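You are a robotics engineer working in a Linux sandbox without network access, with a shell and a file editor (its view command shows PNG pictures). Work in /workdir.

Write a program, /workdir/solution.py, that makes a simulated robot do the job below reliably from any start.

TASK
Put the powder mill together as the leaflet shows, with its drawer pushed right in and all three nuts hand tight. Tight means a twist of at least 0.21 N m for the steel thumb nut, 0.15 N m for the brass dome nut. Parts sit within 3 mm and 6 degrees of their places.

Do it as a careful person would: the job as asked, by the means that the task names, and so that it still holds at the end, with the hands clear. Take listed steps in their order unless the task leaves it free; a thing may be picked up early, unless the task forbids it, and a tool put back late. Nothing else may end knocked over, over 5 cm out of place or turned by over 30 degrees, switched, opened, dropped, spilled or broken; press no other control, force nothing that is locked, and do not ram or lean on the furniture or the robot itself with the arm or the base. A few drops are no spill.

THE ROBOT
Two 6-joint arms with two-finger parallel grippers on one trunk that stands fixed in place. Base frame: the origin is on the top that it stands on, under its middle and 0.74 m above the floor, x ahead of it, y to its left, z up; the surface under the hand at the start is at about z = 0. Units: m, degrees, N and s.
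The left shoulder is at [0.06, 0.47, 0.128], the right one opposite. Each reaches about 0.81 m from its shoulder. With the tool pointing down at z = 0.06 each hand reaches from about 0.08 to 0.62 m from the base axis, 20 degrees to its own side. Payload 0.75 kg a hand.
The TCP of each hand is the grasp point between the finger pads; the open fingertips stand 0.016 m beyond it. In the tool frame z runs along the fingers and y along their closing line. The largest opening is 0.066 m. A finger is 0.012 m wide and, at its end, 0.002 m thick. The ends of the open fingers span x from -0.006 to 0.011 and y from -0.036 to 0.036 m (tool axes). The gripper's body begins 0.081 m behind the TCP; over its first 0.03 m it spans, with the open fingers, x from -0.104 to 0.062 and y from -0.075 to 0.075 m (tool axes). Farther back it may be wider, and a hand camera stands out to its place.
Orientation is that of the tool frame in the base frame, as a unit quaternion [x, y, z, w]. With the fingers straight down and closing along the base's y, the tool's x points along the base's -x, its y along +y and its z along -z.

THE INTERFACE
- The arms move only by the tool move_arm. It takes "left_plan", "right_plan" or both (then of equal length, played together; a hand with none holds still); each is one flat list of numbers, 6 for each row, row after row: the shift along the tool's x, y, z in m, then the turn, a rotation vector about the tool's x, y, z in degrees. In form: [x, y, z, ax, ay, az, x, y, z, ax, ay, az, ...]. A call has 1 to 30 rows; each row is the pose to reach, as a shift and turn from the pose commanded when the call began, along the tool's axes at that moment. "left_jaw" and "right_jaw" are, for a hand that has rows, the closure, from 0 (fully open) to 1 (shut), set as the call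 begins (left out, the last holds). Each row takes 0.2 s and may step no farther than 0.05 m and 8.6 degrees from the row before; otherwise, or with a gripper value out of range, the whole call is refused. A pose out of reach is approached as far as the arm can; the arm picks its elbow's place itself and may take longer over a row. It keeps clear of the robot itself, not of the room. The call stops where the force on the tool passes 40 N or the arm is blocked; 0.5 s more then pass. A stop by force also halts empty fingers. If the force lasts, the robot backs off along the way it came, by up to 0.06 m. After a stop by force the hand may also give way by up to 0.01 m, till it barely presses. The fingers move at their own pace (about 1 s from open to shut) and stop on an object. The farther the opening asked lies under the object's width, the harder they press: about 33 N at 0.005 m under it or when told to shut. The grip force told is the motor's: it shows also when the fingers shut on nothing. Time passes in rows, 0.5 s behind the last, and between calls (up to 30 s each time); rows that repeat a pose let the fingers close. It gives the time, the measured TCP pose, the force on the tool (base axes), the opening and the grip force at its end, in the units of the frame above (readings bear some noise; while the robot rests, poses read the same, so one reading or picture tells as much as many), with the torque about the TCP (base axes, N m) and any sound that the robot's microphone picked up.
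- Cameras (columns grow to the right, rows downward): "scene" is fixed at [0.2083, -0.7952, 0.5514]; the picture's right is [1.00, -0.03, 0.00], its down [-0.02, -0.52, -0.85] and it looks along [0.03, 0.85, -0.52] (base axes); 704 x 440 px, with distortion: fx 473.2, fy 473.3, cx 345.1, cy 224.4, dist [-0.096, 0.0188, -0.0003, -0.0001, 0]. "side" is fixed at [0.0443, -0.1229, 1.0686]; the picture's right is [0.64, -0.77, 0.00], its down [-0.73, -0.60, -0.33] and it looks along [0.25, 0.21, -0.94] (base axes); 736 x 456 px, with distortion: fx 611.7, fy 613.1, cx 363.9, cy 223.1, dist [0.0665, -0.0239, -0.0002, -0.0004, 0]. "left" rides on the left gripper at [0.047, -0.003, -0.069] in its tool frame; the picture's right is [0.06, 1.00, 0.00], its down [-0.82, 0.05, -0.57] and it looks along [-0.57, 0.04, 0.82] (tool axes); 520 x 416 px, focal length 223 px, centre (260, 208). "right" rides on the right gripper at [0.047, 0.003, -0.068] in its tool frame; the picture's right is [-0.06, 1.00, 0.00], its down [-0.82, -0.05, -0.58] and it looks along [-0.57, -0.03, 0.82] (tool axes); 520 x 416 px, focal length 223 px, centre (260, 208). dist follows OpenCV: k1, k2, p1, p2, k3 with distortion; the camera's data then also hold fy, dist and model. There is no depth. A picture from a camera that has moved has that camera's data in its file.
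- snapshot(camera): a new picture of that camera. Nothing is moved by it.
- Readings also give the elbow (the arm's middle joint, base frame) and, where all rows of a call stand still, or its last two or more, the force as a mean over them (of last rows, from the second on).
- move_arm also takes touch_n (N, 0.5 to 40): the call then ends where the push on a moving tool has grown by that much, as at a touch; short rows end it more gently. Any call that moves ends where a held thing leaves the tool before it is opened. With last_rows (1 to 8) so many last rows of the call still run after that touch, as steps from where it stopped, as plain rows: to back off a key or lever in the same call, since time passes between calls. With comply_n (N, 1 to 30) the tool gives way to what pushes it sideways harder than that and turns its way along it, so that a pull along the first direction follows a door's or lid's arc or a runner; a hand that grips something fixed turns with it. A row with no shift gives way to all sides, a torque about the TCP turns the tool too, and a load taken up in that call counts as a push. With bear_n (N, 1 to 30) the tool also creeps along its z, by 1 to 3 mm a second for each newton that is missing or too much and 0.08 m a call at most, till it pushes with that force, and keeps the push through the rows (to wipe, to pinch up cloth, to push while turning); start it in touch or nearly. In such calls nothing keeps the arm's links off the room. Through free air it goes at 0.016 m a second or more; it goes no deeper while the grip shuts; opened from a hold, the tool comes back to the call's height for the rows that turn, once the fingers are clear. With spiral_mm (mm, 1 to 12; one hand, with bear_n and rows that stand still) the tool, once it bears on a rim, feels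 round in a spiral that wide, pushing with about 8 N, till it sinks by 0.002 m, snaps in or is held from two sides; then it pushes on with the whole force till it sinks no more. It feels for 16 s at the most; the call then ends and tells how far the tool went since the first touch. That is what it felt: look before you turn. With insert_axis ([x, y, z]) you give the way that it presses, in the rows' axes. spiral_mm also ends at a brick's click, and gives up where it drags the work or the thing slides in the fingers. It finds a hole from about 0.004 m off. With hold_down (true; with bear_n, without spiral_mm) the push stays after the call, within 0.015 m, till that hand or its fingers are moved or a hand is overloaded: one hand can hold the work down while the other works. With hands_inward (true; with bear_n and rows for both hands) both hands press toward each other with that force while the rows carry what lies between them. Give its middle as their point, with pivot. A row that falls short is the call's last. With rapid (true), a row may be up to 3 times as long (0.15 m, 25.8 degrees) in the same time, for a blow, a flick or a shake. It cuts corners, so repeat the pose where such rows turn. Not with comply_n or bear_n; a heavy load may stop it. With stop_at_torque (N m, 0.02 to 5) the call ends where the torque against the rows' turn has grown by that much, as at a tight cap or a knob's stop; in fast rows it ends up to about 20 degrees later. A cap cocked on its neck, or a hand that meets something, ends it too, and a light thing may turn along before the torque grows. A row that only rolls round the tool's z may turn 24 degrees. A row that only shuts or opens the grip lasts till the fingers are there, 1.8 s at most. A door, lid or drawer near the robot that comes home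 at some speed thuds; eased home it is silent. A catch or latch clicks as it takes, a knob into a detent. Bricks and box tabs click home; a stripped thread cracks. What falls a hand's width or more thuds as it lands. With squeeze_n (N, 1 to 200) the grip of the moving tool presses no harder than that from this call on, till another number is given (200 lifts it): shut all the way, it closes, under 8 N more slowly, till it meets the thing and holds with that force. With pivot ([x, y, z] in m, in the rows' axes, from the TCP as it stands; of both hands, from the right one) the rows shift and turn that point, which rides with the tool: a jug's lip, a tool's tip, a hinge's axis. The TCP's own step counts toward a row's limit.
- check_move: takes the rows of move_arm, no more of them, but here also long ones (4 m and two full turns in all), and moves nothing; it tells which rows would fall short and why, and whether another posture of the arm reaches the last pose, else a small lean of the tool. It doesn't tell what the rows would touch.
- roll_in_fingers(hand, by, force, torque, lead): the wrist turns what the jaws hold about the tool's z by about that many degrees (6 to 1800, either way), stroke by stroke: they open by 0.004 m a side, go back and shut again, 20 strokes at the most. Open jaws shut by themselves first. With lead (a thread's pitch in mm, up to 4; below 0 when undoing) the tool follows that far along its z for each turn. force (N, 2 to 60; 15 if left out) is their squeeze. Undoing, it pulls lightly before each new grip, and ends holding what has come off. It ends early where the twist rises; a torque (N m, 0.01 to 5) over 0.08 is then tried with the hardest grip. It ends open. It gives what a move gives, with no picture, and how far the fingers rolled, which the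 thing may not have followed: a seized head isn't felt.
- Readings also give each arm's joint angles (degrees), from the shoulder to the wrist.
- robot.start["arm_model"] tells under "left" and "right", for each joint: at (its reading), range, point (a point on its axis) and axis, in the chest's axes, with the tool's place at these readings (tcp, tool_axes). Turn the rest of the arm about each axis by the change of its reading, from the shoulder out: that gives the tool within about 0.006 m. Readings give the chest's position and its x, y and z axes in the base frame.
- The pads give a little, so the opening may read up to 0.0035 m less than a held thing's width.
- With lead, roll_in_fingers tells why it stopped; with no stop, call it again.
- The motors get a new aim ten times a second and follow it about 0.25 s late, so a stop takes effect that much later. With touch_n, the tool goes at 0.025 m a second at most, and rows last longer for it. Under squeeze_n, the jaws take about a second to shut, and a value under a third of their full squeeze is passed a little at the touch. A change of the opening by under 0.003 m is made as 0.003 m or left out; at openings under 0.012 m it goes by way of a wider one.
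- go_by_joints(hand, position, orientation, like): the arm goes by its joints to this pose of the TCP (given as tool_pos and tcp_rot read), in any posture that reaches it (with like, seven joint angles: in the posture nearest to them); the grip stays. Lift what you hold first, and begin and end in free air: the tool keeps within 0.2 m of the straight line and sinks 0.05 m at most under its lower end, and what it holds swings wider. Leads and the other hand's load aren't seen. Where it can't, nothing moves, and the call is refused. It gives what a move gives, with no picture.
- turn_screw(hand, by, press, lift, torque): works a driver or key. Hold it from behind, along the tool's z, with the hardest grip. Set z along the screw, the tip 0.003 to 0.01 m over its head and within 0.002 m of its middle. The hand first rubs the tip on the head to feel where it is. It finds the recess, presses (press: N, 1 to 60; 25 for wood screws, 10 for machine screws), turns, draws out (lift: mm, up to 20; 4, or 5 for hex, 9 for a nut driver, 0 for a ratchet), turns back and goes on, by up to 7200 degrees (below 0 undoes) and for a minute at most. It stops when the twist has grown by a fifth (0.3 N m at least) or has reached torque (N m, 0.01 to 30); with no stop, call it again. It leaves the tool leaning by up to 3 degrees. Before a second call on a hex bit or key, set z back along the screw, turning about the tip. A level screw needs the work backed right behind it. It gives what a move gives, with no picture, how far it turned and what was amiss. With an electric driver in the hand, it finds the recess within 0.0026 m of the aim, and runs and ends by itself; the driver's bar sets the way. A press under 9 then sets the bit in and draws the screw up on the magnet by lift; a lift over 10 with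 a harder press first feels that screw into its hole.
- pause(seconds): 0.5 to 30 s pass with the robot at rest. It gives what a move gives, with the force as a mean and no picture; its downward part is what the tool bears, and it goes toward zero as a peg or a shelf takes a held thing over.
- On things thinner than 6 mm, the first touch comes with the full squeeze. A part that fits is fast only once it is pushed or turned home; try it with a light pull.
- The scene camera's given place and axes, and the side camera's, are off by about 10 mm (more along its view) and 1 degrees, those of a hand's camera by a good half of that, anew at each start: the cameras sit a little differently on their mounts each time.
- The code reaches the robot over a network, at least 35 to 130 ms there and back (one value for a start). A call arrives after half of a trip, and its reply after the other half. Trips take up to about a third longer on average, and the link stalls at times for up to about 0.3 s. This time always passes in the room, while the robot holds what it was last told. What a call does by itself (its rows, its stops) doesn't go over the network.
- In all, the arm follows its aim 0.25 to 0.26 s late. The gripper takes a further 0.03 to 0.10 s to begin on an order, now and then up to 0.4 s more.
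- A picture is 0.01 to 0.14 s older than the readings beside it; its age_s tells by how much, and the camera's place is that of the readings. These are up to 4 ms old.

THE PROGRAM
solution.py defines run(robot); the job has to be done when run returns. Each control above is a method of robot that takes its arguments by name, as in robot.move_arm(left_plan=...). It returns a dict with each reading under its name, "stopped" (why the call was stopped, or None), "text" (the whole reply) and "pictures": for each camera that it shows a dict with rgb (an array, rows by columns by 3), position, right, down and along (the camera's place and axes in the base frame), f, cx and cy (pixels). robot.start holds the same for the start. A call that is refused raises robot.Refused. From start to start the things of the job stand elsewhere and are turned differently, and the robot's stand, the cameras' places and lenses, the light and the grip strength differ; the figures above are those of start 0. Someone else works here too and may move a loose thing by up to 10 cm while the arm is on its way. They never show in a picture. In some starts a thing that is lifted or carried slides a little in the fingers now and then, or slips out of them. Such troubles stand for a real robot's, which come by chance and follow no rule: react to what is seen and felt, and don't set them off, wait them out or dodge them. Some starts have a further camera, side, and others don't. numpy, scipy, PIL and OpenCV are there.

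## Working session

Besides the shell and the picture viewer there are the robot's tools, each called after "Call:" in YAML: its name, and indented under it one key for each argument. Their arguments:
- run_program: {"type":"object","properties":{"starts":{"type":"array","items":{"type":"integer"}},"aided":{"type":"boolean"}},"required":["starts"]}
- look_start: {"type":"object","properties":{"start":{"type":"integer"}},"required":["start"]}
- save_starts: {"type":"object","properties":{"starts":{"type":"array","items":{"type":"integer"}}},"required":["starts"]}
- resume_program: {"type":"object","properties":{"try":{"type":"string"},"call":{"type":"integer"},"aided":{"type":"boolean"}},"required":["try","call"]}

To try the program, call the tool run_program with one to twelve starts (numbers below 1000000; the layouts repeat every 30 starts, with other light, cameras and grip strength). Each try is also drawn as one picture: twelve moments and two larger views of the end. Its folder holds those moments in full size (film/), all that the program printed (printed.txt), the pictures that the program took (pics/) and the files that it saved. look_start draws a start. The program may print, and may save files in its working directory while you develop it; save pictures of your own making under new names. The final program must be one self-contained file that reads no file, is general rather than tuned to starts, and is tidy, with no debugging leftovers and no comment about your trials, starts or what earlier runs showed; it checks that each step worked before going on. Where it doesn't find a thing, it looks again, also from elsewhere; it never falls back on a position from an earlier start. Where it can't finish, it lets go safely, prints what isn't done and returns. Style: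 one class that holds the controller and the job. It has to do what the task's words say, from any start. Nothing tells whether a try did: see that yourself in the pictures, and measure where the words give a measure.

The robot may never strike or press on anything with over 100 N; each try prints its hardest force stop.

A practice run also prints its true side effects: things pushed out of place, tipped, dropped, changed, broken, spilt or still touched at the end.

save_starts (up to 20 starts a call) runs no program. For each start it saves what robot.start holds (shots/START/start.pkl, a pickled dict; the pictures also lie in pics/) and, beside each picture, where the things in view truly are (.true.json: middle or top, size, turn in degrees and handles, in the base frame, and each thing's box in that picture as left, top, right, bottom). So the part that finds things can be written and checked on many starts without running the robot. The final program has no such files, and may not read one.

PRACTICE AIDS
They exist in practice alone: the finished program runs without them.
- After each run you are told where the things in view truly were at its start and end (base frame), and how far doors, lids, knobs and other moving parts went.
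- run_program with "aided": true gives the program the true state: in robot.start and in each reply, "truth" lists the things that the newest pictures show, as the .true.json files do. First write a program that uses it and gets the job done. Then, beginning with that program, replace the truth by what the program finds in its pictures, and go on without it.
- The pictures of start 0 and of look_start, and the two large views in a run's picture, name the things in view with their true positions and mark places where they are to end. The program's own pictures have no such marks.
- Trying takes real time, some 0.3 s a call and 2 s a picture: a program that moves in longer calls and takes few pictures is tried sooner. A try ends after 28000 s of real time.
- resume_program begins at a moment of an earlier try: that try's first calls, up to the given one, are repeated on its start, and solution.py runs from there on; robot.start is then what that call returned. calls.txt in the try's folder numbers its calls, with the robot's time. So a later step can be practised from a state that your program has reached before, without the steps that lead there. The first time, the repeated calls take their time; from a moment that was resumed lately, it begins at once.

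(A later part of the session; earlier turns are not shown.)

```bash
cd /workdir; cat src/10_head.py src/40_state.py
```

```text
"""Puts the powder mill together with two arms and their hand cameras.

One Kalman filter holds the errors of both arms, the mounts of their cameras and the pose of
every thing. It is fed by fitting the edges of known shapes to the pictures; the mill, which is
screwed to the bench, serves as the calibration target. Grasps and paths are chosen against a
height map of the bench. Lengths are in metres and angles in degrees; shapes are drawn in mm.
"""
import functools
import itertools
from types import SimpleNamespace as Record

import cv2
import numpy as np
from scipy.linalg import block_diag
from scipy.ndimage import gaussian_filter1d
from scipy.optimize import linear_sum_assignment
from scipy.sparse.csgraph import dijkstra
from scipy.spatial.transform import Rotation

MM = 0.001
UP = np.array([0, 0, 1])


class Mishap(Exception):
    """A step has gone wrong, and may be tried again."""


# ---------------------------------------------------------------------------- poses

def shift(x=0.0, y=0.0, z=0.0):
    pose = np.eye(4)
    pose[:3, 3] = x, y, z
    return pose


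def turn(axis, degrees):
    """A rotation about the axis 'x', 'y' or 'z'."""
    i, j = {'x': (1, 2), 'y': (2, 0), 'z': (0, 1)}[axis]
    pose = np.eye(4)
    pose[i, i] = pose[j, j] = np.cos(np.radians(degrees))
    pose[j, i] = np.sin(np.radians(degrees))
    pose[i, j] = -pose[j, i]
    return pose


def twist(vector):
    """The pose for a shift and a rotation vector."""
    pose = shift(*vector[:3])
    pose[:3, :3] = cv2.Rodrigues(np.radians(vector[3:]))[0]
    return pose


def untwist(pose):
    return np.r_[pose[:3, 3], Rotation.from_matrix(pose[:3, :3]).as_rotvec(degrees=True)]


def inverse(pose):
    return np.linalg.inv(pose)


def apply(pose, points):
    return points @ pose[:3, :3].T + pose[:3, 3]


def heading(pose):
    """The direction of a pose's x axis on the bench."""
    return np.degrees(np.arctan2(pose[1, 0], pose[0, 0]))


def wrapped(degrees):
    return (degrees + 180) % 360 - 180


def tilt(pose):
    """The angle between a pose's z axis and the vertical."""
    return np.degrees(np.arccos(np.clip(pose[2, 2], -1, 1)))


def gap(a, b):
    """How far apart two poses are, with a turn counted by the arc at 0.1 m."""
    return np.linalg.norm(a[:3, 3] - b[:3, 3]) + 0.07 * np.linalg.norm(a[:3, :3] - b[:3, :3])


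def spread(x, y, z, about_x, about_y, about_z):
    """The covariance of a pose, from deviations in mm and degrees."""
    return np.diag([x * MM, y * MM, z * MM, about_x, about_y, about_z]) ** 2


def spread_of(pose, covariance):
    """The covariance of a pose that rides on a frame with the given covariance."""
    back = pose[:3, :3].T
    lever = np.radians(np.cross(np.eye(3), pose[:3, 3]).T)
    carry = np.block([[back, back @ lever], [np.zeros((3, 3)), back]])
    return carry @ covariance @ carry.T


# ---------------------------------------------------------------------------- the arms

SIDES = {'left': 1, 'right': -1}
SHOULDER = np.array([0.06, 0.47, 0.128])
UPPER_ARM = np.array([0.0596, 0.0, 0.3])
FOREARM = 0.3
HAND = 0.1997
JOINT_RANGE = np.array([[-171, 171], [-100, 66], [24, 174], [-170, 170], [-100, 122], [-170, 170]])
JOINT_LAG = np.array([[-0.2, -0.15, -0.44, -0.11, -0.26, -0.16], [0.22, 0.42, 0.31, 0.1, 0.21, 0.26]])
LAG_PER_REACH = np.array([[0, -5.16, -1.16, 0, 0, 0], [0, -1.39, -0.46, 0, 0, 0]])
EASY_BEND = 34
FINE_JOINTS = np.array([0.1, 1, 0, 1, 1, 0])
OPENING = 0.066
FINGERTIP = 0.016
PAD = shift(x=3 * MM, z=9 * MM)
DOWN = turn('y', 180)


def shoulder(side):
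    return SHOULDER * [1, side, 1]


def arm_links(side, joints):
    """The poses of the elbow, the wrist and the TCP."""
    waist, lift, bend, swivel, pitch, roll = joints
    elbow = (shift(*shoulder(side)) @ turn('z', -side * waist) @ turn('y', lift)
             @ shift(*UPPER_ARM) @ turn('y', bend))
    wrist = elbow @ shift(z=FOREARM) @ turn('z', -side * swivel) @ turn('y', pitch)
    return elbow, wrist, wrist @ turn('z', -side * roll) @ shift(z=HAND)


def arm_joints(side, tool):
    """The joint angles for a pose of the TCP; the elbow is straight where that is too far."""
    x, y, z = tool[:3, 3] - HAND * tool[:3, 2] - shoulder(side)
    upper, crook = np.linalg.norm(UPPER_ARM), np.arctan2(UPPER_ARM[0], UPPER_ARM[2])
    cosine = np.clip((x * x + y * y + z * z - upper ** 2 - FOREARM ** 2) / (2 * upper * FOREARM), -1, 1)
    fold = np.arccos(cosine)
    inner = np.arctan2(FOREARM * np.sin(fold), upper + FOREARM * cosine)
    waist, lift, bend = np.degrees(
        [np.arctan2(y, x), np.arctan2(np.hypot(x, y), z) - inner - crook, fold + crook])
    rest = (turn('z', waist) @ turn('y', lift + bend)).T @ tool
    swivel, roll = np.degrees([np.arctan2(rest[1, 2], rest[0, 2]),
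                               np.arctan2(rest[2, 1], -rest[2, 0])])
    return np.array([-side * waist, lift, bend, -side * swivel, tilt(rest), -side * roll])


def in_range(joints, beyond=0):
    return bool(np.all((joints > JOINT_RANGE[:, 0] - beyond) & (joints < JOINT_RANGE[:, 1] + beyond)))


def joint_lag(side, joints):
    """How far the aims lead the joints, as these turn back and forth against friction and weight."""
    wrist = arm_links(side, joints)[1]
    return JOINT_LAG + LAG_PER_REACH * np.linalg.norm(wrist[:2, 3] - shoulder(side)[:2])


def body_room(side, joints):
    """Roughly how far the hand is from where the robot stops it, near the trunk or the arm's foot."""
    hand = apply(arm_links(side, joints)[2], np.array([(0, 30, -30), (0, -30, -30), (-11, 0, -120)]) * MM)
    body = np.array([(0, 0, 0.068), (*shoulder(side)[:2], 0.035)])
    radii = np.add.outer([0.03, 0.03, 0.07], [0.045, 0.114])
    return np.min(np.linalg.norm(hand[:, None] - body, axis=2) - radii)


def joints_toward(place_of, joints, goal, shares, slack):
    """Joint angles that take place_of(joints) close to a goal nearby, each turning by its share."""
    here = place_of(joints)
    slopes = np.transpose([place_of(joints + step) - here for step in np.diag(shares)])
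    return joints + shares * (slopes.T @ inverse(slopes @ slopes.T + np.eye(3) * slack ** 2) @ (goal - here))


def subdivide(side, path, stride, swing):
    """A joint path with no step of the TCP longer than stride or wider than swing."""
    result = [path[0]]
    for start, end in zip(path, path[1:]):
        for count in itertools.count(1):
            piece = np.linspace(start, end, count + 1)
            tools = [arm_links(side, joints)[2] for joints in piece]
            steps = np.array([untwist(inverse(a) @ b) for a, b in zip(tools, tools[1:])])
            if np.all(np.linalg.norm(steps.reshape(-1, 2, 3), axis=2) < [stride, swing]):
                break
        result.extend(piece[1:])
    return result


# ---------------------------------------------------------------------------- the job

ARM_DOUBT = block_diag(spread(1.5, 1.5, 2, 0.3, 0.3, 0.3), np.diag([1.5, 1.5, 1.5, 2.5, 2, 1.5]) ** 2)
SLACK_DOUBT = np.diag([0.1, 0.12, 0.12, 0.2, 0.2, 0.2]) ** 2
MOUNT_DOUBT = spread(5.5, 5.5, 10, 0.5, 0.5, 0.5)
FIT_DOUBT = spread(0.15, 0.15, 0.2, 0.1, 0.1, 0.1)
FIXED = np.zeros((6, 6))

# A view is the left TCP's place, its turn toward the middle and its lean; the right one mirrors it.
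VIEWS = ((0.27, 0.1, 0.28, 90, 0), (0.37, 0.2, 0.28, 90, 0), (0.32, 0.3, 0.28, 0, 8),
         (0.24, 0.22, 0.28, -35, 0), (0.16, 0.2, 0.28, 0, 0), (0.28, 0.45, 0.28, 80, 0))
FAR_VIEWS = ((0.47, 0.46, 0.305, 90, 0), (0.43, 0.28, 0.305, 80, 0))


class MillAssembly:
    """The controller and the job."""

    def __init__(self, robot):
        self.robot = robot
        self.random = np.random.default_rng(0)
        self.state = np.zeros(0)
        self.cov = np.zeros((0, 0))
        self.things = {}
        self.mishaps = 0
        self.sought = None
        self.upset = set()
        self.clutter = np.zeros(MAP_SIZE, np.float32)
        self.arms = [Record(name=name, side=side, parent=None, anchor=None, load=None,
                            slot=self.new_slot(block_diag(ARM_DOUBT, SLACK_DOUBT)),
                            trim=np.zeros((2, 6)), watcher=None)
                     for name, side in SIDES.items()]
        self.read(robot.start)
        for arm in self.arms:
            arm.aim = arm.fitted_at = arm.joints
            mount = (inverse(arm_links(arm.side, arm.joints)[2])
                     @ camera_pose(robot.start['pictures'][arm.name]))
            arm.camera = Record(parent=arm, anchor=mount, slot=self.new_slot(MOUNT_DOUBT))
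        self.add_thing('trunk', 'trunk', np.eye(4))

    # ------------------------------------------------------------------ what is where

    def new_slot(self, covariance):
        start = len(self.state)
        self.state = np.r_[self.state, np.zeros(len(covariance))]
        self.cov = block_diag(self.cov, covariance)
        return np.arange(start, len(self.state))

    def add_thing(self, name, kind, pose, doubt=FIXED):
        thing = self.things.get(name) or Record(name=name, kind=kind, shape=SHAPES[kind],
                                                slot=self.new_slot(FIXED))
        self.things[name] = thing
        self.attach(thing, None, pose, doubt)
        return thing

    def attach(self, thing, parent, pose, doubt=FIXED):
        """Forgets where a thing was: it is now at this pose, and moves with that parent."""
        thing.parent = parent
        thing.anchor = pose if parent is None else inverse(self.pose(parent)) @ pose
        self.state[thing.slot] = 0
        self.cov[thing.slot, :] = self.cov[:, thing.slot] = 0
        self.cov[np.ix_(thing.slot, thing.slot)] = doubt

    def tool(self, arm, joints, state=None):
        """Where the TCP truly is at these joint readings."""
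        base, offset, slack = (self.state if state is None else state)[arm.slot].reshape(3, 6)
        foot = shoulder(arm.side)
        return (shift(*foot) @ twist(base) @ shift(*-foot)
                @ arm_links(arm.side, joints + offset + slack)[2])

    def joints_for(self, arm, tool):
        """The joint readings at which the TCP truly is at this pose."""
        base, offset, slack = self.state[arm.slot].reshape(3, 6)
        foot = shoulder(arm.side)
        upright = shift(*foot) @ inverse(twist(base)) @ shift(*-foot)
        return arm_joints(arm.side, upright @ tool) - offset - slack

    def pose(self, item, picture=None, state=None):
        """The pose of a hand, a camera or a thing, now or when a picture was taken."""
        state = self.state if state is None else state
        if item.anchor is None:
            return self.tool(item, picture.joints[item.name] if picture else item.joints, state)
        local = item.anchor @ twist(state[item.slot])
        return local if item.parent is None else self.pose(item.parent, picture, state) @ local

    def in_view(self, thing, picture, state):
        """A thing's pose in the camera, and how its twist changes with the state."""
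        def seen(values):
            return (inverse(self.pose(picture.arm.camera, picture, values))
                    @ self.pose(thing, picture, values))

        pose, slopes = seen(state), np.zeros((6, len(state)))
        back, chains = inverse(pose), [set(), set()]
        for chain, item in zip(chains, (thing, picture.arm.camera)):
            while item is not None:
                chain.update(item.slot)
                item = item.parent
        for k in chains[0] ^ chains[1]:
            nudged = state.copy()
            nudged[k] += 1e-5
            change = (back @ seen(nudged)) / 1e-5
            slopes[:, k] = *change[:3, 3], *np.degrees([change[2, 1], change[0, 2], change[1, 0]])
        return pose, slopes

    def scene(self, picture, without):
        """The shapes and poses, in the camera's frame, of all things but one."""
        to_camera = inverse(self.pose(picture.arm.camera, picture))
        return [(thing.shape, to_camera @ self.pose(thing, picture))
                for thing in self.things.values() if thing is not without]

    def fit(self, thing, picture, moved):
        """Lays the edges of a thing, which may have moved by a covariance, on a picture.

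        Returns the state that this suggests, and how well the edges then agree. A mere glimpse
        of the mill isn't used, as it would mislead the arms.
        """
        fewest = 60 if thing.name == 'mill' else 12
        others, state, cov = self.scene(picture, thing), self.state, self.cov.copy()
        cov[np.ix_(thing.slot, thing.slot)] += moved
        pose, slopes = self.in_view(thing, picture, state)
        points, normals = visible_edges(picture, thing.shape, pose, others)
        if len(points) < fewest:
            return Record(agreement=-1)
        guess = pose @ twist(search_pose(picture, pose, slopes @ cov @ slopes.T + FIT_DOUBT,
                                         points, normals, self.random))
        for reach in (3, 2.5, 2, 1.5):
            points, normals = visible_edges(picture, thing.shape, guess, others)
            if len(points) < fewest:
                return Record(agreement=-1)
            information, pull = edge_evidence(picture, guess, points, normals, reach)
            pose, slopes = self.in_view(thing, picture, state)
            miss = untwist(inverse(guess) @ pose) + slopes @ (self.state - state)
            link = cov @ slopes.T
            doubt = slopes @ link + FIT_DOUBT
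            blend = inverse(np.eye(6) + information @ doubt)
            push = blend @ (pull - information @ miss)
            state = self.state + link @ push
            guess = guess @ twist(miss + doubt @ push)
        agreement = edge_agreement(picture, picture.field, guess, np.zeros((1, 6)), points, normals)[0]
        surprise = np.sqrt(push @ doubt @ push)
        cov -= link @ blend @ information @ link.T
        return Record(state=state, cov=(cov + cov.T) / 2, agreement=agreement * (surprise < 6))

    def find(self, thing, picture, least=0.3, moved=FIXED, scales=(1,)):
        """Corrects the state by a thing's edges in a picture. Returns whether they were found.

        Each wider scale of how the thing has moved is believed only if it fits clearly better.
        """
        best = None
        for rank, scale in enumerate(scales):
            fit = self.fit(thing, picture, scale ** 2 * moved)
            if fit.agreement - 0.1 * rank > least:
                best, least = fit, fit.agreement - 0.1 * rank
            if least > 0.65:
                break
        if best:
            self.state, self.cov = best.state, best.cov
        return best is not None

    def snapshot(self, arm):
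        shot = self.robot.snapshot(camera=arm.name)['pictures'][arm.name]
        picture = develop(shot)
        picture.arm, picture.width = arm, arm.width
        picture.joints = {each.name: each.joints for each in self.arms}
        picture.joints[arm.name] = arm_joints(arm.side, camera_pose(shot) @ inverse(arm.camera.anchor))
        return picture

    def mask_hands(self, picture):
        """Blanks in a picture the fingers beside its camera, and the other hand."""
        camera = picture.arm.camera
        to_camera = inverse(camera.anchor @ twist(self.state[camera.slot]))
        for side in (1, -1):
            finger, root = (finger_hull(picture.width, side, (start, 72)) for start in (0, 54))
            for hull in (np.vstack([finger, [-0.04, side * picture.width / 2, -0.09]]),
                         np.vstack([root, root + [0, 0.1 * side, 0], [-0.04, 0.15 * side, -0.09]])):
                pixels = project(picture, apply(to_camera, hull)).round().astype(np.int32)
                cv2.fillConvexPoly(picture.free, cv2.convexHull(pixels), 0)
        other = self.other(picture.arm)
        to_camera = inverse(self.pose(camera, picture)) @ self.pose(other, picture)
        for hull in [*(finger_hull(other.width, side, (0, 95)) for side in (1, -1)), GRIPPER_BODY]:
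            blank(picture.free, picture, apply(to_camera, hull))
        picture.free = cv2.erode(picture.free, np.ones((5, 5), np.uint8))

    def calibrate_mount(self, arm):
        """Finds the camera's place from the open fingers, and checks it with the fingers half shut."""
        def picture_at(width):
            self.set_jaws(arm, width)
            return self.snapshot(arm)

        def proven(fit):
            pose = inverse(arm.camera.anchor @ twist(fit.state[arm.camera.slot]))
            edges = visible_edges(half, finger_edges(half.width), pose)
            return edge_agreement(half, half.field, pose, np.zeros((1, 6)), *edges)[0] > 0.5

        wide, half = picture_at(OPENING), picture_at(OPENING / 2)
        fingers = Record(name='fingers', shape=finger_edges(wide.width), parent=arm,
                         anchor=np.eye(4), slot=self.new_slot(FIXED))
        fits = [self.fit(fingers, wide, FIXED) for _ in range(8)]
        fits = [fit for fit in fits if fit.agreement > 0.5 and proven(fit)]
        if not fits:
            self.rise(arm, 0.01)
            raise Mishap(f'the {arm.name} fingers are not seen')
        best = max(fits, key=lambda fit: fit.agreement)
        self.state, self.cov = best.state, best.cov

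    def age_slack(self, picture):
        """What was learnt of the slack in the joints fades as the arm moves on."""
        arm = picture.arm
        kept = np.exp(-np.abs(picture.joints[arm.name] - arm.fitted_at).sum() / 80 - 0.02)
        arm.fitted_at, slot = picture.joints[arm.name], arm.slot[12:]
        self.state[slot] *= kept
        self.cov[slot, :] *= kept
        self.cov[:, slot] *= kept
        self.cov[np.ix_(slot, slot)] += (1 - kept ** 2) * SLACK_DOUBT

    def look(self, arm):
        """A new picture from a hand's camera, already used to locate that hand by the mill."""
        picture = self.snapshot(arm)
        self.mask_hands(picture)
        self.age_slack(picture)
        if 'mill' in self.things:
            self.find(self.things['mill'], picture)
        picture.camera = self.pose(arm.camera, picture)
        return picture
```

```bash
cd /workdir; cat src/30_vision.py src/36_parts.py src/65_survey.py
```

```text
# ---------------------------------------------------------------------------- pictures

def camera_pose(shot):
    pose = shift(*shot['position'])
    pose[:3, :3] = Rotation.from_matrix(np.c_[shot['right'], shot['down'], shot['along']]).as_matrix()
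    return pose


def direction_field(image):
    """The direction of the edges at each pixel, as the cosine and sine of twice its angle."""
    smooth = cv2.GaussianBlur(image, (0, 0), 0.7)
    dx, dy = cv2.Sobel(smooth, -1, 1, 0) / 8, cv2.Sobel(smooth, -1, 0, 1) / 8
    field = np.dstack([(dx * dx - dy * dy).sum(2), (2 * dx * dy).sum(2)])
    return field / ((dx * dx + dy * dy).sum(2, keepdims=True) + 40)


def doubled(normals):
    """Unit vectors in the form that a direction field has."""
    return np.c_[normals[:, 0] ** 2 - normals[:, 1] ** 2, 2 * normals[:, 0] * normals[:, 1]]


def develop(shot):
    """A picture with its light and its field of edge directions, sharp and blurred."""
    light = cv2.GaussianBlur(shot['rgb'].astype(np.float32) ** 2, (0, 0), 0.6)
    field = direction_field(np.sqrt(light))
    return Record(light=light, field=field, coarse=cv2.GaussianBlur(field, (0, 0), 1.8), focal=shot['f'],
                  centre=np.array([shot['cx'], shot['cy']]) - 0.5, free=np.ones(light.shape[:2], np.uint8))


def project(picture, points):
    """Pixels of points in the camera's frame."""
    return points[..., :2] / np.maximum(points[..., 2:], 0.002) * picture.focal + picture.centre


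def sample(image, pixels, mode=cv2.INTER_LINEAR):
    """The image at a table of pixels; zero outside it."""
    return cv2.remap(image, pixels.astype(np.float32), None, mode)


def blank(mask, picture, points):
    """Clears in a mask the convex hull of points that are given in the camera's frame."""
    pixels = project(picture, points[points[:, 2] > 0]).clip(-3e4, 3e4).round().astype(np.int32)
    if len(pixels):
        cv2.fillConvexPoly(mask, cv2.convexHull(pixels), 0)


def visible_edges(picture, body, pose, others=()):
    """Points on a shape's edges that the camera sees, and their normals in the picture.

    The poses of the shape and of the others that may hide it are in the camera's frame.
    """
    eye = inverse(pose)[:3, 3]
    edges = [(body.points, body.strides)]
    edges += [edge for s in body.solids if s.kind == 'lathe' for edge in contour(s, eye)]
    points, strides = (np.vstack(part) for part in zip(*edges))
    seen = apply(pose, points)
    pixels = project(picture, seen)
    step = project(picture, apply(pose, points + strides)) - pixels
    length = np.linalg.norm(step, axis=1)
    height, width = picture.free.shape
    good = (seen[:, 2] > 0.02) & np.all((pixels > 4) & (pixels < [width - 5, height - 5]), 1)
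    good &= length * seen[:, 2] > 0.25 * EDGE_STEP * picture.focal
    good &= np.diff(np.cumsum(length * good) // 2.5, prepend=-1) > 0
    index = np.flatnonzero(good)
    column, row = pixels[index].round().astype(int).T
    index = index[picture.free[row, column] > 0]
    for other, place in [(body, pose), *others]:
        back = inverse(place)
        index = index[~hidden(other, apply(back, seen[index]), back[:3, 3])]
    return points[index], step[index][:, ::-1] * [-1, 1] / length[index, None]


def edge_slopes(picture, pose, points):
    """How the points' pixels move with each of the six coordinates of a twist of the pose."""
    steps = np.diag([MM] * 3 + [0.5] * 3) * 0.01
    pixels = project(picture, apply(pose, points))
    return np.stack([(project(picture, apply(pose @ twist(step), points)) - pixels) / step.sum()
                     for step in steps], -1)


def edge_agreement(picture, field, pose, twists, points, normals):
    """For each twist of the pose: how well the picture's edges run along the shape's, -1 to 1."""
    turns = Rotation.from_rotvec(twists[:, 3:], degrees=True).as_matrix()
    moved = points @ turns.transpose(0, 2, 1) + twists[:, None, :3]
    return (sample(field, project(picture, apply(pose, moved))) * doubled(normals)).sum(2).mean(1)


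def search_pose(picture, pose, doubt, points, normals, random):
    """The twist, within the covariance doubt, that best lays the edges on the picture."""
    few = slice(None, None, 1 + len(points) // 160)
    points, normals = points[few], normals[few]
    slopes = edge_slopes(picture, pose, points)
    gain = np.einsum('nij,nik->jk', slopes, slopes) / len(points)
    values, axes = np.linalg.eigh(doubt)
    root = axes * np.sqrt(np.maximum(values, 0))
    pixels, mixes = np.linalg.eigh(root.T @ gain @ root)
    root, pixels = root @ mixes, np.sqrt(np.maximum(pixels, 1e-9))
    count = int(np.clip(np.prod(1 + 1.5 * pixels) * 8, 200, 6000))
    tries = 1.3 * random.standard_normal((count, 6)) * np.minimum(pixels, 1)
    tries[0] = 0
    for field, scatter in ((picture.coarse, 2.0), (picture.coarse, 1.0), (picture.field, 0.5),
                           (picture.field, 0.0)):
        score = edge_agreement(picture, field, pose, tries @ root.T, points, normals)
        best = tries[np.argsort(0.004 * (tries ** 2).sum(1) - score)[:15]]
        noise = random.standard_normal((20, 15, 6)) * np.minimum(scatter / pixels, pixels).clip(0, 0.6)
        tries = np.vstack([best, (best + noise).reshape(-1, 6)])
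    return root @ best[0]


def nearest_edges(picture, pixels, normals, reach):
    """The distance along each normal to the best edge within reach, and how clear that is."""
    along = np.arange(-reach - 1, reach + 1.25, 0.5)
    rays = pixels[:, None] + along[:, None] * normals[:, None]
    across = (normals[:, ::-1] * [1, -1])[:, None]
    light = sum(sample(picture.light, rays + k * across) for k in (-1.2, 0, 1.2)) / 3
    level = np.sqrt(gaussian_filter1d(light.mean(2), 8, axis=1, mode='nearest'))[:, 1:-1]
    slope = np.linalg.norm(light[:, 2:] - light[:, :-2], axis=2) / (2 * level + 20)
    left, middle, right = slope[:, :-2], slope[:, 1:-1], slope[:, 2:]
    along = along[2:-2]
    merit = ((middle >= left) & (middle > right) & (middle > 3)) * np.sqrt(np.minimum(middle, 40))
    merit = merit * np.exp(-0.5 * (along / (0.6 * reach)) ** 2)
    peak = np.arange(len(pixels)), merit.argmax(1)
    bend = np.minimum(left[peak] - 2 * middle[peak] + right[peak], -1e-6)
    offset = along[peak[1]] + np.clip(0.25 * (left[peak] - right[peak]) / bend, -0.5, 0.5)
    return offset, (merit[peak] > 0) * np.minimum(middle[peak] / 15, 1)


def edge_evidence(picture, pose, points, normals, reach):
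    """What the picture says about a twist of the pose, as information matrix and vector."""
    offset, weight = nearest_edges(picture, project(picture, apply(pose, points)), normals, reach)
    rows = np.einsum('ni,nij->nj', normals, edge_slopes(picture, pose, points))
    weight = weight / (1 + (offset / (0.35 * reach)) ** 2) / (1 + len(points) / 100) / 0.6 ** 2
    return rows.T * weight @ rows, rows.T * weight @ offset


# ---------------------------------------------------------------------------- the parts

ANY_TURN = range(0, 360, 15)
HEX_TURNS = range(0, 360, 60)
LEANS = (0, 10, -10, 20, -20, 30, -30, 40, -40, 50, -50, 60, -60)
FROM_BELOW = (125, -125, 140, -140)


def pinch(point, width, floor, cost=0, flips=(0, 180), leans=LEANS, roll=0):
    """A way to hold a part.

    point lies between the pads, width is the thickness there and floor the least height of the
    fingertips, in mm of the part's frame. cost counts against it in planning; flips and leans
    are the turns of the hand about the vertical and about its closing line that suit it. roll
    turns the whole grip about the part's x axis.
    """
    return Record(point=np.array(point) * MM, width=width * MM, floor=floor * MM, cost=cost,
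                  flips=flips, leans=leans, roll=roll)


def handling(turns, level, entries, *pinches, thread=0, near=3):
    """How a part is put in.

    turns leave it looking the same, and level is the height of its seat in the mill. entries
    are the heights over the seat at which it meets something, thread is the way that it is
    screwed down, and near is the widest gap at which it counts as down, all in mm.
    """
    return Record(turns=turns, level=level * MM, entries=np.array(entries) * MM, pinches=pinches,
                  thread=thread * MM, near=near * MM)


def round_pinches(height, width, floor):
    """A round part is held by its middle, or a little aside where room is tight."""
    return pinch((0, 0, height), width, floor), pinch((2.5, 0, height), width, floor + 1, cost=3)


HANDLING = {
    'drawer': handling((0,), 7.7, (0,), pinch((-20, 0, 24), 55.4, 12),
                       pinch((-34, 0, 24), 55.4, 12, cost=2), pinch((25, 0, 24), 55.4, 12, cost=2)),
    'ring burr': handling(ANY_TURN, 62, (22, 8), *round_pinches(16, 45, 10),
                          pinch((0, 0, 7), 45.6, -99, leans=FROM_BELOW)),
    'spindle': handling(HEX_TURNS, 50, (36, 12), pinch((0, 0, 119), 10, 113),
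                        pinch((3, 0, 56), 12, 38, cost=8, leans=LEANS[7:])),
    'hopper': handling(ANY_TURN, 70, (122, 51, 14), pinch((0, 41.4, 46), 4.5, 39),
                       pinch((0, 0, 7), 54, -99, leans=FROM_BELOW)),
    'bridge bar': handling((0, 180), 130, (61, 47, 27), pinch((0, 0, 6), 22, 2),
                           pinch((28, 0, 6), 22, 2, cost=4), pinch((58, 0, 6), 22, 2, cost=7),
                           pinch((12, 4, 6), 12, -99, leans=LEANS[:7], roll=-90)),
    'thumb nut': handling(ANY_TURN, 142, (15,), *round_pinches(7, 27.6, 2),
                          pinch((0, 0, 3), 27.6, -99, leans=FROM_BELOW), thread=7),
    'collar': handling(ANY_TURN, 142, (49, 35), *round_pinches(10, 24, 3)),
    'crank': handling((0,), 160, (31, 18), pinch((2, 0, 7), 24.5, 2), pinch((35, 0, 6), 21, 2, cost=3),
                      pinch((75.3, 0, 31), 22, 22, cost=5, flips=range(0, 360, 18))),
    'dome nut': handling(ANY_TURN, 178, (13,), *round_pinches(7, 25, 2), thread=7, near=1.8),
}
KNOB = pinch((-59, 0, 18.8), 17.4, 5, leans=(22, -22, 30, -30))
LOOSE_PARTS = ('drawer', 'ring burr', 'hopper', 'bridge bar', 'thumb nut 1', 'thumb nut 2', 'collar',
               'crank', 'dome nut')
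TIPS = {'ring burr': (91.5, 180), 'spindle': (93.4,), 'hopper': (65, 180, 30), 'bridge bar': (50, 90),
        'thumb nut': (90,), 'collar': (90,), 'crank': (85, -85), 'dome nut': (90,)}
DRAWER_NOSE = shift(x=43.6 * MM)
DRAWER_OUT, DRAWER_ENTERED, DRAWER_STARTED, DRAWER_HOME = np.array([-107, -88, -68, -8]) * MM
CRANK_POINTS = 210
CRANK_STOP = shift(x=0.072, z=0.186) @ turn('y', -98)
LOOKOUT = shift(x=0.16, z=0.2) @ turn('y', -95)
NUDGES = [np.eye(4)] * 2 + [turn('z', angle) @ shift(x=radius * MM) @ turn('z', -angle)
                            for radius in (1.3, 2.6) for angle in (0, 180, 60, 240, 120, 300)]
TWISTS = [turn('z', way * angle) for angle in range(7, 56, 8) for way in (1, -1)]
STROKE = 160
FIRM_PUSH = 22

# pads is the height of the grip on a nut and step the turn between two readings of the twist.
# These readings are rough, so the twist that is aimed at lies well over the one that is asked.
NUTS = {'thumb nut': Record(pads=11.5 * MM, pitch=1.17 * MM, step=5, aim=0.32, asked=0.21),
        'dome nut': Record(pads=6 * MM, pitch=1.1 * MM, step=7, aim=0.24, asked=0.15)}
TWIST_MARGIN = 0.025


def kind_of(name):
    return name.rstrip(' 12')


def tipped_rests(kind):
    """The poses in which a part can lie or lean after a fall. The first is on the way to upright."""
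    for angle in TIPS.get(kind, ()):
        skin = apply(turn('x', angle), SHAPES[kind].skin)
        yield shift(*-skin.mean(0)[:2], -skin[:, 2].min()) @ turn('x', angle)


def grasp_pose(hold, flip, lean):
    """The pose of the TCP in a part's frame, with the tool leaning about its closing line."""
    grasp = shift(*hold.point) @ turn('x', hold.roll) @ turn('z', flip) @ turn('y', lean) @ DOWN
    grasp = grasp @ inverse(PAD)
    lowest = apply(grasp, finger_hull(0, 1, (0, 20)))[:, 2].min()
    return shift(z=max(0, hold.floor - lowest)) @ grasp


def gape(hold):
    """The opening with which the fingers come down round a part."""
    return min(OPENING, hold.width + 15 * MM)


def ajar(hold):
    """The opening with which the fingers let go."""
    return min(OPENING, hold.width + 9 * MM)

    # ------------------------------------------------------------------ looking over the bench

    def tour(self):
        """Pictures of the whole bench by both hands, each time from somewhat different places.

        Where a second look hasn't helped, the hands also go farther out.
        """
        ahead, aside, spin = self.random.uniform(-1, 1, 3) * [0.02, 0.02, 10]
        pictures = []
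        for arm in sorted(self.arms, key=lambda arm: -abs(arm.joints[0])):
            for x, y, z, inward, lean in VIEWS + FAR_VIEWS * (self.mishaps > 1 and 'mill' in self.things):
                view = shift(x + ahead, arm.side * y + aside, z) @ turn('z', spin - arm.side * inward)
                self.travel(arm, self.within_reach(arm, view @ turn('y', -lean) @ DOWN), OPENING)
                pictures.append(self.look(arm))
        return pictures

    def cover(self, pictures, things):
        """Blanks things in pictures, so that a search doesn't mistake them for something else."""
        for picture, thing in itertools.product(pictures, things):
            pose = inverse(picture.camera) @ self.pose(thing)
            for solid in thing.shape.solids:
                blank(picture.free, picture, apply(pose, np.vstack(solid.skin)[::7]))

    def locate(self, names, pictures):
        """Gives each of these things the place that suits it best. Returns those not seen.

        The part that a hand last went for may have fallen over.
        """
        kinds, places = [kind_of(name) for name in names], []
        looks = [(kind, LOOKS[kind]) for kind in dict.fromkeys(kinds) if kind != 'spindle']
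        if self.sought in names:
            self.upset.add(kind_of(self.sought))
            looks += [(kind_of(self.sought), look) for look in tipped_looks(kind_of(self.sought))]
        for kind, look in looks:
            for score, pose in candidates(kind, look, 4 if tilt(look.rest) else 10, pictures, self.random):
                middle = apply(pose, SHAPES[kind].skin.mean(0))[:2]
                near = [place for place in places if np.linalg.norm(place.at - middle) < 0.018]
                if not near:
                    places.append(Record(at=middle, scores={}, poses={}))
                place = near[0] if near else places[-1]
                if score > place.scores.get(kind, 0) and not self.clutter[cells(middle)]:
                    place.scores[kind], place.poses[kind] = score, pose
        table = np.array([[place.scores.get(kind, 0) for place in places] for kind in kinds])
        missing = list(names)
        for row, column in zip(*linear_sum_assignment(table, maximize=True)):
            if table[row, column] > 0.08:
                self.add_thing(names[row], kinds[row], places[column].poses[kinds[row]])
                missing.remove(names[row])
        return missing

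    def calibrate(self, pictures):
        """Finds the mill, and from it the errors of both arms."""
        state, cov = self.state.copy(), self.cov.copy()
        for pose, _ in best_matches(*match_map('mill', LOOKS['mill'], pictures), 3, 0.02):
            mill = self.add_thing('mill', 'mill', pose, spread(15, 15, 0, 0, 0, 4))
            fitted = []
            for picture in pictures:
                self.age_slack(picture)
                fitted += [picture.arm.name] if self.find(mill, picture, 0.4) else []
            if len(fitted) >= 6 and all(fitted.count(name) >= 2 for name in SIDES):
                break
            self.state, self.cov = state.copy(), cov.copy()
            del self.things['mill']
        else:
            raise Mishap('not seen: the mill')
        for picture in pictures:
            self.age_slack(picture)
            self.find(mill, picture)
            picture.camera = self.pose(picture.arm.camera, picture)

    def spindle_stand(self):
        """The pose of the spindle in its stand."""
        x, y, _ = self.pose(self.things['stand'])[:3, 3]
        return shift(x, y, 7.5 * MM) @ turn('z', heading(self.pose(self.things['mill'])) + 90)

    def survey(self):
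        """Finds the mill, the leaflets, the parts and whatever else stands on the bench."""
        pictures = self.tour()
        if 'mill' not in self.things:
            self.calibrate(pictures)
        leaflets = candidates('leaflet', LOOKS['leaflet'], 4, pictures, self.random)
        for number, (score, pose) in enumerate(leaflets):
            if score > 0.22:
                self.add_thing(f'leaflet {number}', 'leaflet', pose)
        self.cover(pictures, [thing for thing in self.things.values()
                              if thing.kind in ('trunk', 'mill', 'leaflet')])
        missing = self.locate(['stand', *LOOSE_PARTS], pictures)
        if missing:
            raise Mishap('not seen: ' + ', '.join(missing))
        self.add_thing('spindle', 'spindle', self.spindle_stand())
        self.cover(pictures, self.things.values())
        self.clutter = clutter_map(pictures, cv2.dilate(self.relief(), disc(0.025)) > 0)

    def search(self):
        """Looks over the bench again for the parts that aren't in the mill yet."""
        names = [part.name for part in self.loose_parts()] if 'spindle' in self.things else []
        if not names:
            return
        pictures, spindle = self.tour(), self.things['spindle']
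        if self.sought == 'spindle':
            doubt, stands = spread(1.5, 1.5, 0, 1, 1, 0), [self.spindle_stand(), self.seat('spindle')]
            fits = [verify('spindle', pose, doubt, pictures, self.random)[0] for pose in stands]
            self.attach(spindle, None, stands[np.argmax(fits)])
            names += ['spindle'] * bool(max(fits) < 0.4)
        self.cover(pictures, [thing for name, thing in self.things.items() if name not in names])
        self.locate(names, pictures)
```

```bash
cd /workdir; cat src/70_handle.py src/37_find.py
```

```text
    # ------------------------------------------------------------------ taking and putting

    def see(self, arm, part, moved, least):
        """Whether a new picture shows the part about where it is thought to be."""
        return self.find(part, self.look(arm), least, moved, (1, 3))

    def take(self, part, grip):
        """Comes down round a part, correcting by pictures, and shuts the fingers on it."""
        def over(lift):
            return shift(z=lift) @ self.pose(part) @ grip.grasp

        arm, hold, self.sought = grip.arm, grip.hold, part.name
        self.attach(part, None, self.pose(part) @ turn('z', grip.turn))
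        skin, tipped = apply(self.pose(part), part.shape.skin), tilt(self.pose(part)) > 15
        yaws = tipped or len(HANDLING[part.kind].turns) < 3
        above = min(skin[:, 2].max() - apply(over(0), FINGERTIP * UP)[2], 0.022) + 6 * MM
        doubt = spread_of(shift(*-skin.mean(0)) @ self.pose(part),
                          spread(1, 1, tipped / 2, tipped, tipped, yaws))
        astray = 3 if tipped or part.name in LOOSE_PARTS else 1.2
        self.travel(arm, self.within_reach(arm, over(above + 0.022)), gape(hold))
        for lift, error, least in ((above, astray, 0.35), (0, 0.5, 0.28)):
            if not self.see(arm, part, error ** 2 * doubt, least - 0.025 * min(self.mishaps, 4)):
                raise Mishap(f'the {part.name} is not where it was')
            self.settle(arm, over(lift), 1.2 * MM, stride=0.012 if lift else 0.006)
        lying = self.pose(part)
        self.set_jaws(arm, 0)
        if not max(0.3 * MM, hold.width - 5 * MM) < arm.width < hold.width + 3 * MM:
            raise Mishap(f'the fingers missed the {part.name}')
        tool = self.pose(arm)
        across = apply(inverse(tool) @ lying, hold.point)[1]
        self.attach(part, arm, tool @ shift(y=-across) @ inverse(tool) @ lying,
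                    spread(0.8, 0.8, 0.8, 1.5, 1.5, 1.5 * yaws))
        arm.load, arm.hold, arm.watcher = part, hold, None

    def carry(self, arm, pose):
        """The pose of the tool that brings its load to this pose."""
        return pose @ inverse(self.held(arm))

    def offset(self, part, seat):
        """The twist from a seat to where the part is."""
        return untwist(inverse(seat) @ self.pose(part))

    def check_load(self, arm):
        """Finds the load between the fingers, where it may have slid or swung."""
        slid = spread_of(inverse(PAD) @ self.held(arm), spread(0.7, 0.1, 0.7, 0.4, 2, 0.4))
        if arm.watcher and self.find(arm.load, self.look(arm.watcher), 0.4, slid, (0.5, 2, 7)):
            self.find(arm.load, self.look(arm), 0.4)
        else:
            self.find(arm.load, self.look(arm), 0.3, slid, (0.5, 2, 7))

    def shows_underside(self, arm):
        """Whether the thumb nut in the fingers is upside down, which can't be told from afar."""
        nut, picture, fits = arm.load, self.look(arm), []
        anchors = nut.anchor, nut.anchor @ shift(z=nut.shape.skin[:, 2].max()) @ DOWN
        for anchor in anchors:
            nut.anchor = anchor
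            fits.append(self.fit(nut, picture, FIXED).agreement)
        nut.anchor = anchors[np.argmax(fits)]
        return self.overturned(nut)

    def post_watcher(self, arm):
        """Brings the other hand's camera to where it sees the load swing, if it can get there."""
        watcher, reliefs = self.other(arm), grown(self.relief(hand=arm))
        posts = [shift(*self.pose(arm.load)[:2, 3]) @ turn('z', watcher.side * angle) @ LOOKOUT
                 for angle in range(50, 170, 10)]
        costs = [self.effort(watcher, post, 0, reliefs, gripper_points(OPENING))
                 - 4 * abs(post[:3, 2] @ self.pose(arm)[:3, 1]) for post in posts]
        if min(costs) < np.inf:
            self.travel(watcher, posts[np.argmin(costs)], OPENING, alone=False)
            arm.watcher = watcher

    def back_out(self, arm):
        """Draws the drawer that a hand holds out of its opening."""
        seat = self.seat('drawer')
        way = DRAWER_OUT - self.offset(arm.load, seat)[0]
        self.slide(arm, shift(*way * seat[:3, 0]) @ self.pose(arm), 3 * MM, free=False)

    def lift(self, arm):
        """Raises the load off the bench, or clear of what it is threaded on in the mill."""
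        part, rise = arm.load, 0.03
        off = self.offset(part, self.seat(part.name))
        if part.kind == 'drawer' and np.linalg.norm(off[:2] * [1, 4]) < -DRAWER_OUT:
            self.back_out(arm)
        elif np.linalg.norm(off[:2]) < 0.02:
            rise = HANDLING[part.kind].entries[0] + 0.012 - off[2]
        if rise > 0:
            self.slide(arm, shift(z=rise) @ self.pose(arm))
        if part.kind != 'spindle':
            self.check_load(arm)

    def bring(self, arm, seat, entries):
        """Takes the load over a seat and lines it up anew above each entry."""
        self.travel(arm, self.carry(arm, shift(z=entries[0] + 0.012) @ seat()))
        arm.watcher = None
        if arm.load.kind == 'spindle':
            self.post_watcher(arm)
        self.check_load(arm)
        for entry in entries:
            self.line_up(arm, lambda: shift(z=entry + 4 * MM) @ seat())

    def line_up(self, arm, place):
        """Holds the load at a place until a picture no longer shows it to be off."""
        for _ in range(3):
            self.settle(arm, self.carry(arm, place()), 0.7 * MM, self.held(arm)[:3, 3])
            self.check_load(arm)
            off = self.offset(arm.load, place())
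            if np.linalg.norm(off[:2]) < 1.3 * MM and np.linalg.norm(off[3:]) < 3:
                break

    def press(self, arm, seat, way=-UP, push=5 * MM):
        """Moves the load one way to a pose and by push beyond, or until something stops it.

        Returns how far short of the pose it is.
        """
        left = goal = way @ (seat - self.pose(arm.load))[:3, 3]
        while goal > -push and left - goal < max(push, 5.5 * MM):
            goal = max(goal - 4 * MM, -push)
            tool = self.carry(arm, shift(*-goal * way) @ seat)
            if way[2] < -0.9:
                self.creep(arm, tool, self.held(arm)[:3, 3], free=False)
            else:
                self.slide(arm, tool, 2.5 * MM, free=False)
            left = way @ (seat - self.pose(arm.load))[:3, 3]
            if left - goal > 2.5 * MM and -way[2] * arm.force[2] > FIRM_PUSH:
                break
        return left

    def lower(self, arm, seat, near, tries=NUDGES, push=5 * MM):
        """Lowers the load on to its seat; where it catches, backs off and tries a little aside.

        A small gap that outlasts many tries is more likely misjudged than real.
        """
        left = None
        for count, aside in enumerate(tries):
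            if count:
                self.slide(arm, shift(z=4 * MM) @ self.pose(arm), free=False)
                self.check_load(arm)
                self.line_up(arm, lambda: seat() @ aside @ shift(z=left + 4 * MM))
            left = self.press(arm, seat() @ aside, push=push)
            self.check_load(arm)
            left = min(left, self.offset(arm.load, seat())[2])
            if left < near * min(1 + count / 20, 1.5):
                return
        raise Mishap(f'the {arm.load.name} does not go down')

    def let_go(self, arm):
        part, arm.load = arm.load, None
        self.attach(part, None, self.pose(part))
        return part

    def lose_load(self, arm):
        """Notes where to look first for a load that has slipped: on its seat, if it was over that."""
        part = self.let_go(arm)
        seat = self.seat(part.name) @ shift(z=HANDLING[part.kind].thread)
        off = self.offset(part, seat)
        if np.linalg.norm(off[:2]) < 0.01:
            self.attach(part, self.things['mill'], seat @ turn('z', off[5]))
        elif part.kind == 'spindle':
            self.attach(part, None, self.spindle_stand())
        raise Mishap(f'the {part.name} slipped out of the fingers')

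    def release(self, arm):
        """Opens the fingers and raises them; one that lies under the part is first drawn out."""
        self.let_go(arm)
        self.set_jaws(arm, ajar(arm.hold))
        if arm.hold.roll:
            self.slide(arm, self.pose(arm) @ shift(z=-0.025), 4 * MM)
        self.rise(arm, 0.035)

    def set_down(self, arm, spot):
        """Puts the load on a free spot of the bench. The bar, set on a slant, sinks flat."""
        part = arm.load
        self.bring(arm, lambda: spot, [0.013])
        self.lower(arm, lambda: spot, 8 * MM, push=2 * MM)
        self.release(arm)
        self.attach(part, None, shift(*spot[:2, 3]) @ turn('z', heading(spot)) if arm.hold.roll else spot)

    def move_on_bench(self, part, relay):
        self.take(part, relay.grip)
        self.lift(relay.grip.arm)
        self.set_down(relay.grip.arm, relay.spot)

    def set_aside(self, part):
        """Moves a part to a free spot, if it can be taken. Returns whether it could."""
        relay = self.plan_relay(part, self.rate_grips(part, [], 0, HANDLING[part.kind].pinches), onward=False)
        if relay.cost < np.inf:
            self.move_on_bench(part, relay)
        return relay.cost < np.inf

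    def loose_parts(self):
        return [self.things[name] for name in LOOSE_PARTS if self.things[name].parent is None]

    def fetch(self, part, seats):
        """Takes a part with a grip that suits one of the seats, moving things first if need be."""
        way = HANDLING[part.kind]
        for _ in range(4):
            if self.overturned(part):
                self.set_aside(part)
            grips = self.rate_grips(part, seats, way.entries[0] + 0.012, way.pinches)
            grip = min(grips, key=lambda grip: grip.cost + grip.take + grip.put)
            cost = grip.cost + grip.take + grip.put
            relay = self.plan_relay(part, grips) if cost > 7 and part.name in LOOSE_PARTS else None
            if relay and relay.cost + 1.5 < cost:
                self.move_on_bench(part, relay)
            elif cost < np.inf:
                self.take(part, grip)
                if not (part.kind in self.upset & {'thumb nut'} and self.shows_underside(grip.arm)):
                    self.lift(grip.arm)
                    return grip
                self.release(grip.arm)
            else:
                near = [other for other in self.loose_parts() if other is not part
                        and np.linalg.norm(self.offset(other, self.pose(part))[:3]) < 0.13]
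                if not any(self.set_aside(other) for other in self.random.permutation(near)):
                    break
        raise Mishap(f'there is no way to take the {part.name}')



# ---------------------------------------------------------------------------- finding things

def look_of(level, turns, *tints):
    """How a thing looks from above.

    level is the height of its clearest outline, in mm, and turns are the ways it may point. The
    tints tell by how much its first solids are lighter, redder and yellower than the bench.
    """
    return Record(rest=np.eye(4), level=level * MM, band=0.5 * MM, turns=turns, tints=np.float32(tints))


BRASS, STEEL = (-0.5, 0.24, 0.68), (0.15, 0.03, 0.01)
WALNUT, BEECH = (-0.35, 0.31, 0.22), (-0.25, 0.24, 0.35)
LOOKS = {
    'mill': look_of(61.8, range(-24, 25, 4), WALNUT, WALNUT),
    'leaflet': look_of(0, range(-27, 28, 2), (0.35, 0.06, 0.08)),
    'stand': look_of(20, range(-45, 45, 5), BEECH),
    'drawer': look_of(33, range(0, 360, 5), BEECH, (-0.45, 0.2, 0.5)),
    'ring burr': look_of(22, (0,), STEEL),
    'spindle': look_of(35, (0,), STEEL),
    'hopper': look_of(54, (0,), BRASS),
    'bridge bar': look_of(12, range(0, 180, 3), (-0.4, -0.25, 0.18)),
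    'thumb nut': look_of(14, (0,), STEEL),
    'collar': look_of(18, (0,), (0.25, 0.07, 0.09)),
    'crank': look_of(10, range(0, 360, 4), (-0.4, 0.6, 0.07), (-0.4, 0.6, 0.07)),
    'dome nut': look_of(12, (0,), BRASS),
}
SKY = Record(focal=6000, centre=np.full(2, 750), free=np.ones((1500, 1500), np.uint8),
             camera=shift(z=2) @ turn('z', 90) @ turn('x', 180))
TO_TINT = np.float32([[1 / 3, 1, 0], [1 / 3, -1, 1], [1 / 3, 0, -1]])
WORK_AREA = np.s_[80:420, 50:790]


def outline(kind, pose):
    """Points on the edges that a thing shows from above, and their normals as a map has them."""
    points, normals = visible_edges(SKY, SHAPES[kind], inverse(SKY.camera) @ pose)
    return apply(pose, points), doubled(normals)


def tipped_looks(kind):
    """How a part looks in each of the ways in which it can lie after a fall."""
    for rest in tipped_rests(kind):
        yield Record(rest=rest, level=np.median(outline(kind, rest)[0][:, 2]), band=10 * MM,
                     turns=range(0, 360, 4), tints=LOOKS[kind].tints)


def overhead(picture, level):
    """A picture laid on the bench map at a height: its edges, its tint and each cell's weight."""
    lens = np.diag([picture.focal, picture.focal, 1.0])
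    lens[:2, 2] = picture.centre
    x, y = MAP_CORNER + CELL / 2
    warp = lens @ inverse(picture.camera)[:3] @ [[0, CELL, x], [CELL, 0, y], [0, 0, level], [0, 0, 1]]
    rays = np.dstack([*np.indices(picture.free.shape)[::-1], np.ones(picture.free.shape)]) @ inverse(lens).T
    steep = np.maximum(-rays @ picture.camera[2, :3] / np.linalg.norm(rays, axis=2), 0)
    height = max(picture.camera[2, 3] - level, 0.1)
    light = cv2.GaussianBlur(picture.light, (0, 0), 0.3 * CELL * picture.focal / height)
    flags = cv2.WARP_INVERSE_MAP | cv2.INTER_LINEAR
    laid, weight = (cv2.warpPerspective(image, warp, MAP_SIZE[::-1], flags=flags)
                    for image in (np.sqrt(light), np.float32(picture.free * steep ** 4 * 0.3 / height)))
    tint = cv2.transform(cv2.log(laid + 8), TO_TINT.T)
    bench = tint[WORK_AREA][weight[WORK_AREA] > 0.1]
    return direction_field(laid), tint - (np.median(bench[::5], axis=0) if len(bench) else 0), weight


def likeness(tint, wanted):
    """How near the tints of a map are to the wanted one, from 0 to 1."""
    scale = np.float32([0.6, 0.06, 0.06]) + np.float32([0, 0.3, 0.3]) * np.abs(wanted)
    return np.exp(-0.5 * np.square(tint - wanted) @ scale ** -2)


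def template_mean(layer, points, values):
    """For each cell: the mean of a map at these offsets, each taken times its value."""
    index = (points[:, :2] / CELL).round().astype(int)
    half = np.abs(index).max()
    kernel = np.zeros((2 * half + 1,) * 2, np.float32)
    np.add.at(kernel, tuple((index + half).T), values / len(points))
    return cv2.filter2D(layer, -1, kernel, borderType=cv2.BORDER_CONSTANT)


def match_map(kind, look, pictures):
    """For each cell of the bench map: how well a kind of thing fits there, and at which turn."""
    layers, total = 0, 0.15
    for picture in pictures:
        field, tint, weight = overhead(picture, look.level)
        layers = layers + weight * np.stack([*cv2.split(field), *(likeness(tint, t) for t in look.tints)])
        total = total + weight
    layers = layers / total
    faces = [np.unique((apply(look.rest, np.vstack(solid.skin)) * [1, 1, 0]).round(3), axis=0)
             for solid in SHAPES[kind].solids]
    best, turns = np.zeros(MAP_SIZE), np.zeros(MAP_SIZE)
    for angle in look.turns:
        spin = turn('z', angle)
        points, normals = outline(kind, spin @ look.rest)
        level = np.abs(points[:, 2] - look.level) < look.band
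        edges = sum(template_mean(layers[k], points[level], normals[level, k]) for k in (0, 1))
        colours = [template_mean(layer, apply(spin, face), 1) for layer, face in zip(layers[2:], faces)]
        score = (edges + 0.2) * np.sqrt(np.maximum(np.mean(colours, axis=0), 0))
        turns[score > best] = angle
        best = np.maximum(best, score)
    return best, turns


def best_matches(score, turns, count, apart):
    """The poses and scores of the best few places of a match map within the work area."""
    left = np.zeros(MAP_SIZE)
    left[WORK_AREA] = score[WORK_AREA]
    for _ in range(count):
        cell = np.unravel_index(left.argmax(), MAP_SIZE)
        yield shift(*(MAP_CORNER + CELL * (np.array(cell) + 0.5))) @ turn('z', turns[cell]), left[cell]
        cv2.circle(left, (int(cell[1]), int(cell[0])), int(apart / CELL), 0, -1)


def verify(kind, pose, doubt, pictures, random):
    """How well a shape's edges agree with the best views of a place, and the pose they suggest."""
    views = [(picture, inverse(picture.camera) @ pose) for picture in pictures]
    views = [(picture, seen, *visible_edges(picture, SHAPES[kind], seen)) for picture, seen in views]
    total, score, step = 10.0, 0.0, np.zeros(6)
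    for picture, seen, points, normals in sorted(views, key=lambda view: -len(view[2]))[:4]:
        if len(points) >= 12:
            best = search_pose(picture, seen, doubt, points, normals, random)
            agreement = edge_agreement(picture, picture.field, seen, best[None], points, normals)[0]
            total += len(points)
            score += len(points) * agreement
            step += len(points) * best
    return score / total, pose @ twist(step / total)


def knob_first(pose, pictures):
    """A drawer's pose or its reverse, whichever has the yellower spot where the knob belongs."""
    poses = pose, pose @ turn('z', 180)
    ends = cells(np.array([apply(each, KNOB.point) for each in poses]))
    views = (overhead(picture, KNOB.point[2]) for picture in pictures)
    yellow, total = np.sum([(tint[ends][:, 2] * weight[ends], weight[ends]) for _, tint, weight in views], 0)
    return poses[np.argmax(yellow / (total + 0.02))]


def candidates(kind, look, count, pictures, random):
    """The likeliest poses of a kind of thing, each with a score, by its look and its edges.

    The outline of a part on its side leaves open which way it points.
    """
    size, tipped = np.ptp(SHAPES[kind].skin, axis=0).max(), tilt(look.rest) > 0
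    error = max(2.5, 0.02 * size / MM, 0.16 * tipped * look.level / MM)
    rocking = (2, 4, 4, 9) if tipped else (0, 0, 0, 2.5 * (len(look.turns) > 1))
    doubt = spread_of(look.rest, spread(error, error, *rocking))
    for place, match in best_matches(*match_map(kind, look, pictures), count, max(0.02, size / 4)):
        for angle in range(0, 360, 45) if tipped else (0,):
            agreement, pose = verify(kind, place @ turn('z', angle) @ look.rest, doubt, pictures, random)
            if kind == 'drawer':
                pose = knob_first(pose, pictures)
            yield max(match, 0.4 * tipped) * agreement ** 2, pose


def clutter_map(pictures, known):
    """The height of whatever doesn't look like the bench and lies outside the known cells.

    Nothing is taken to stand lower than 0.05 m, and broad things as rising steeply beyond that.
    """
    odd, total = 0, 0.03
    for picture in pictures:
        _, tint, weight = overhead(picture, 0.01)
        odd, total = odd + weight * (1 - likeness(tint / 1.6, np.zeros(3))), total + weight
    found = np.uint8((odd / total > 0.22) & ~known)
    found[:cells(np.array([0.1, 0]))[0]] = 0
    found = cv2.morphologyEx(found, cv2.MORPH_OPEN, disc(6 * MM))
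    found = cv2.morphologyEx(found, cv2.MORPH_CLOSE, disc(12 * MM))
    depth = cv2.distanceTransform(found, cv2.DIST_L2, 3) * CELL
    return found * np.clip(2.7 * depth, 0.05, 0.24)
```

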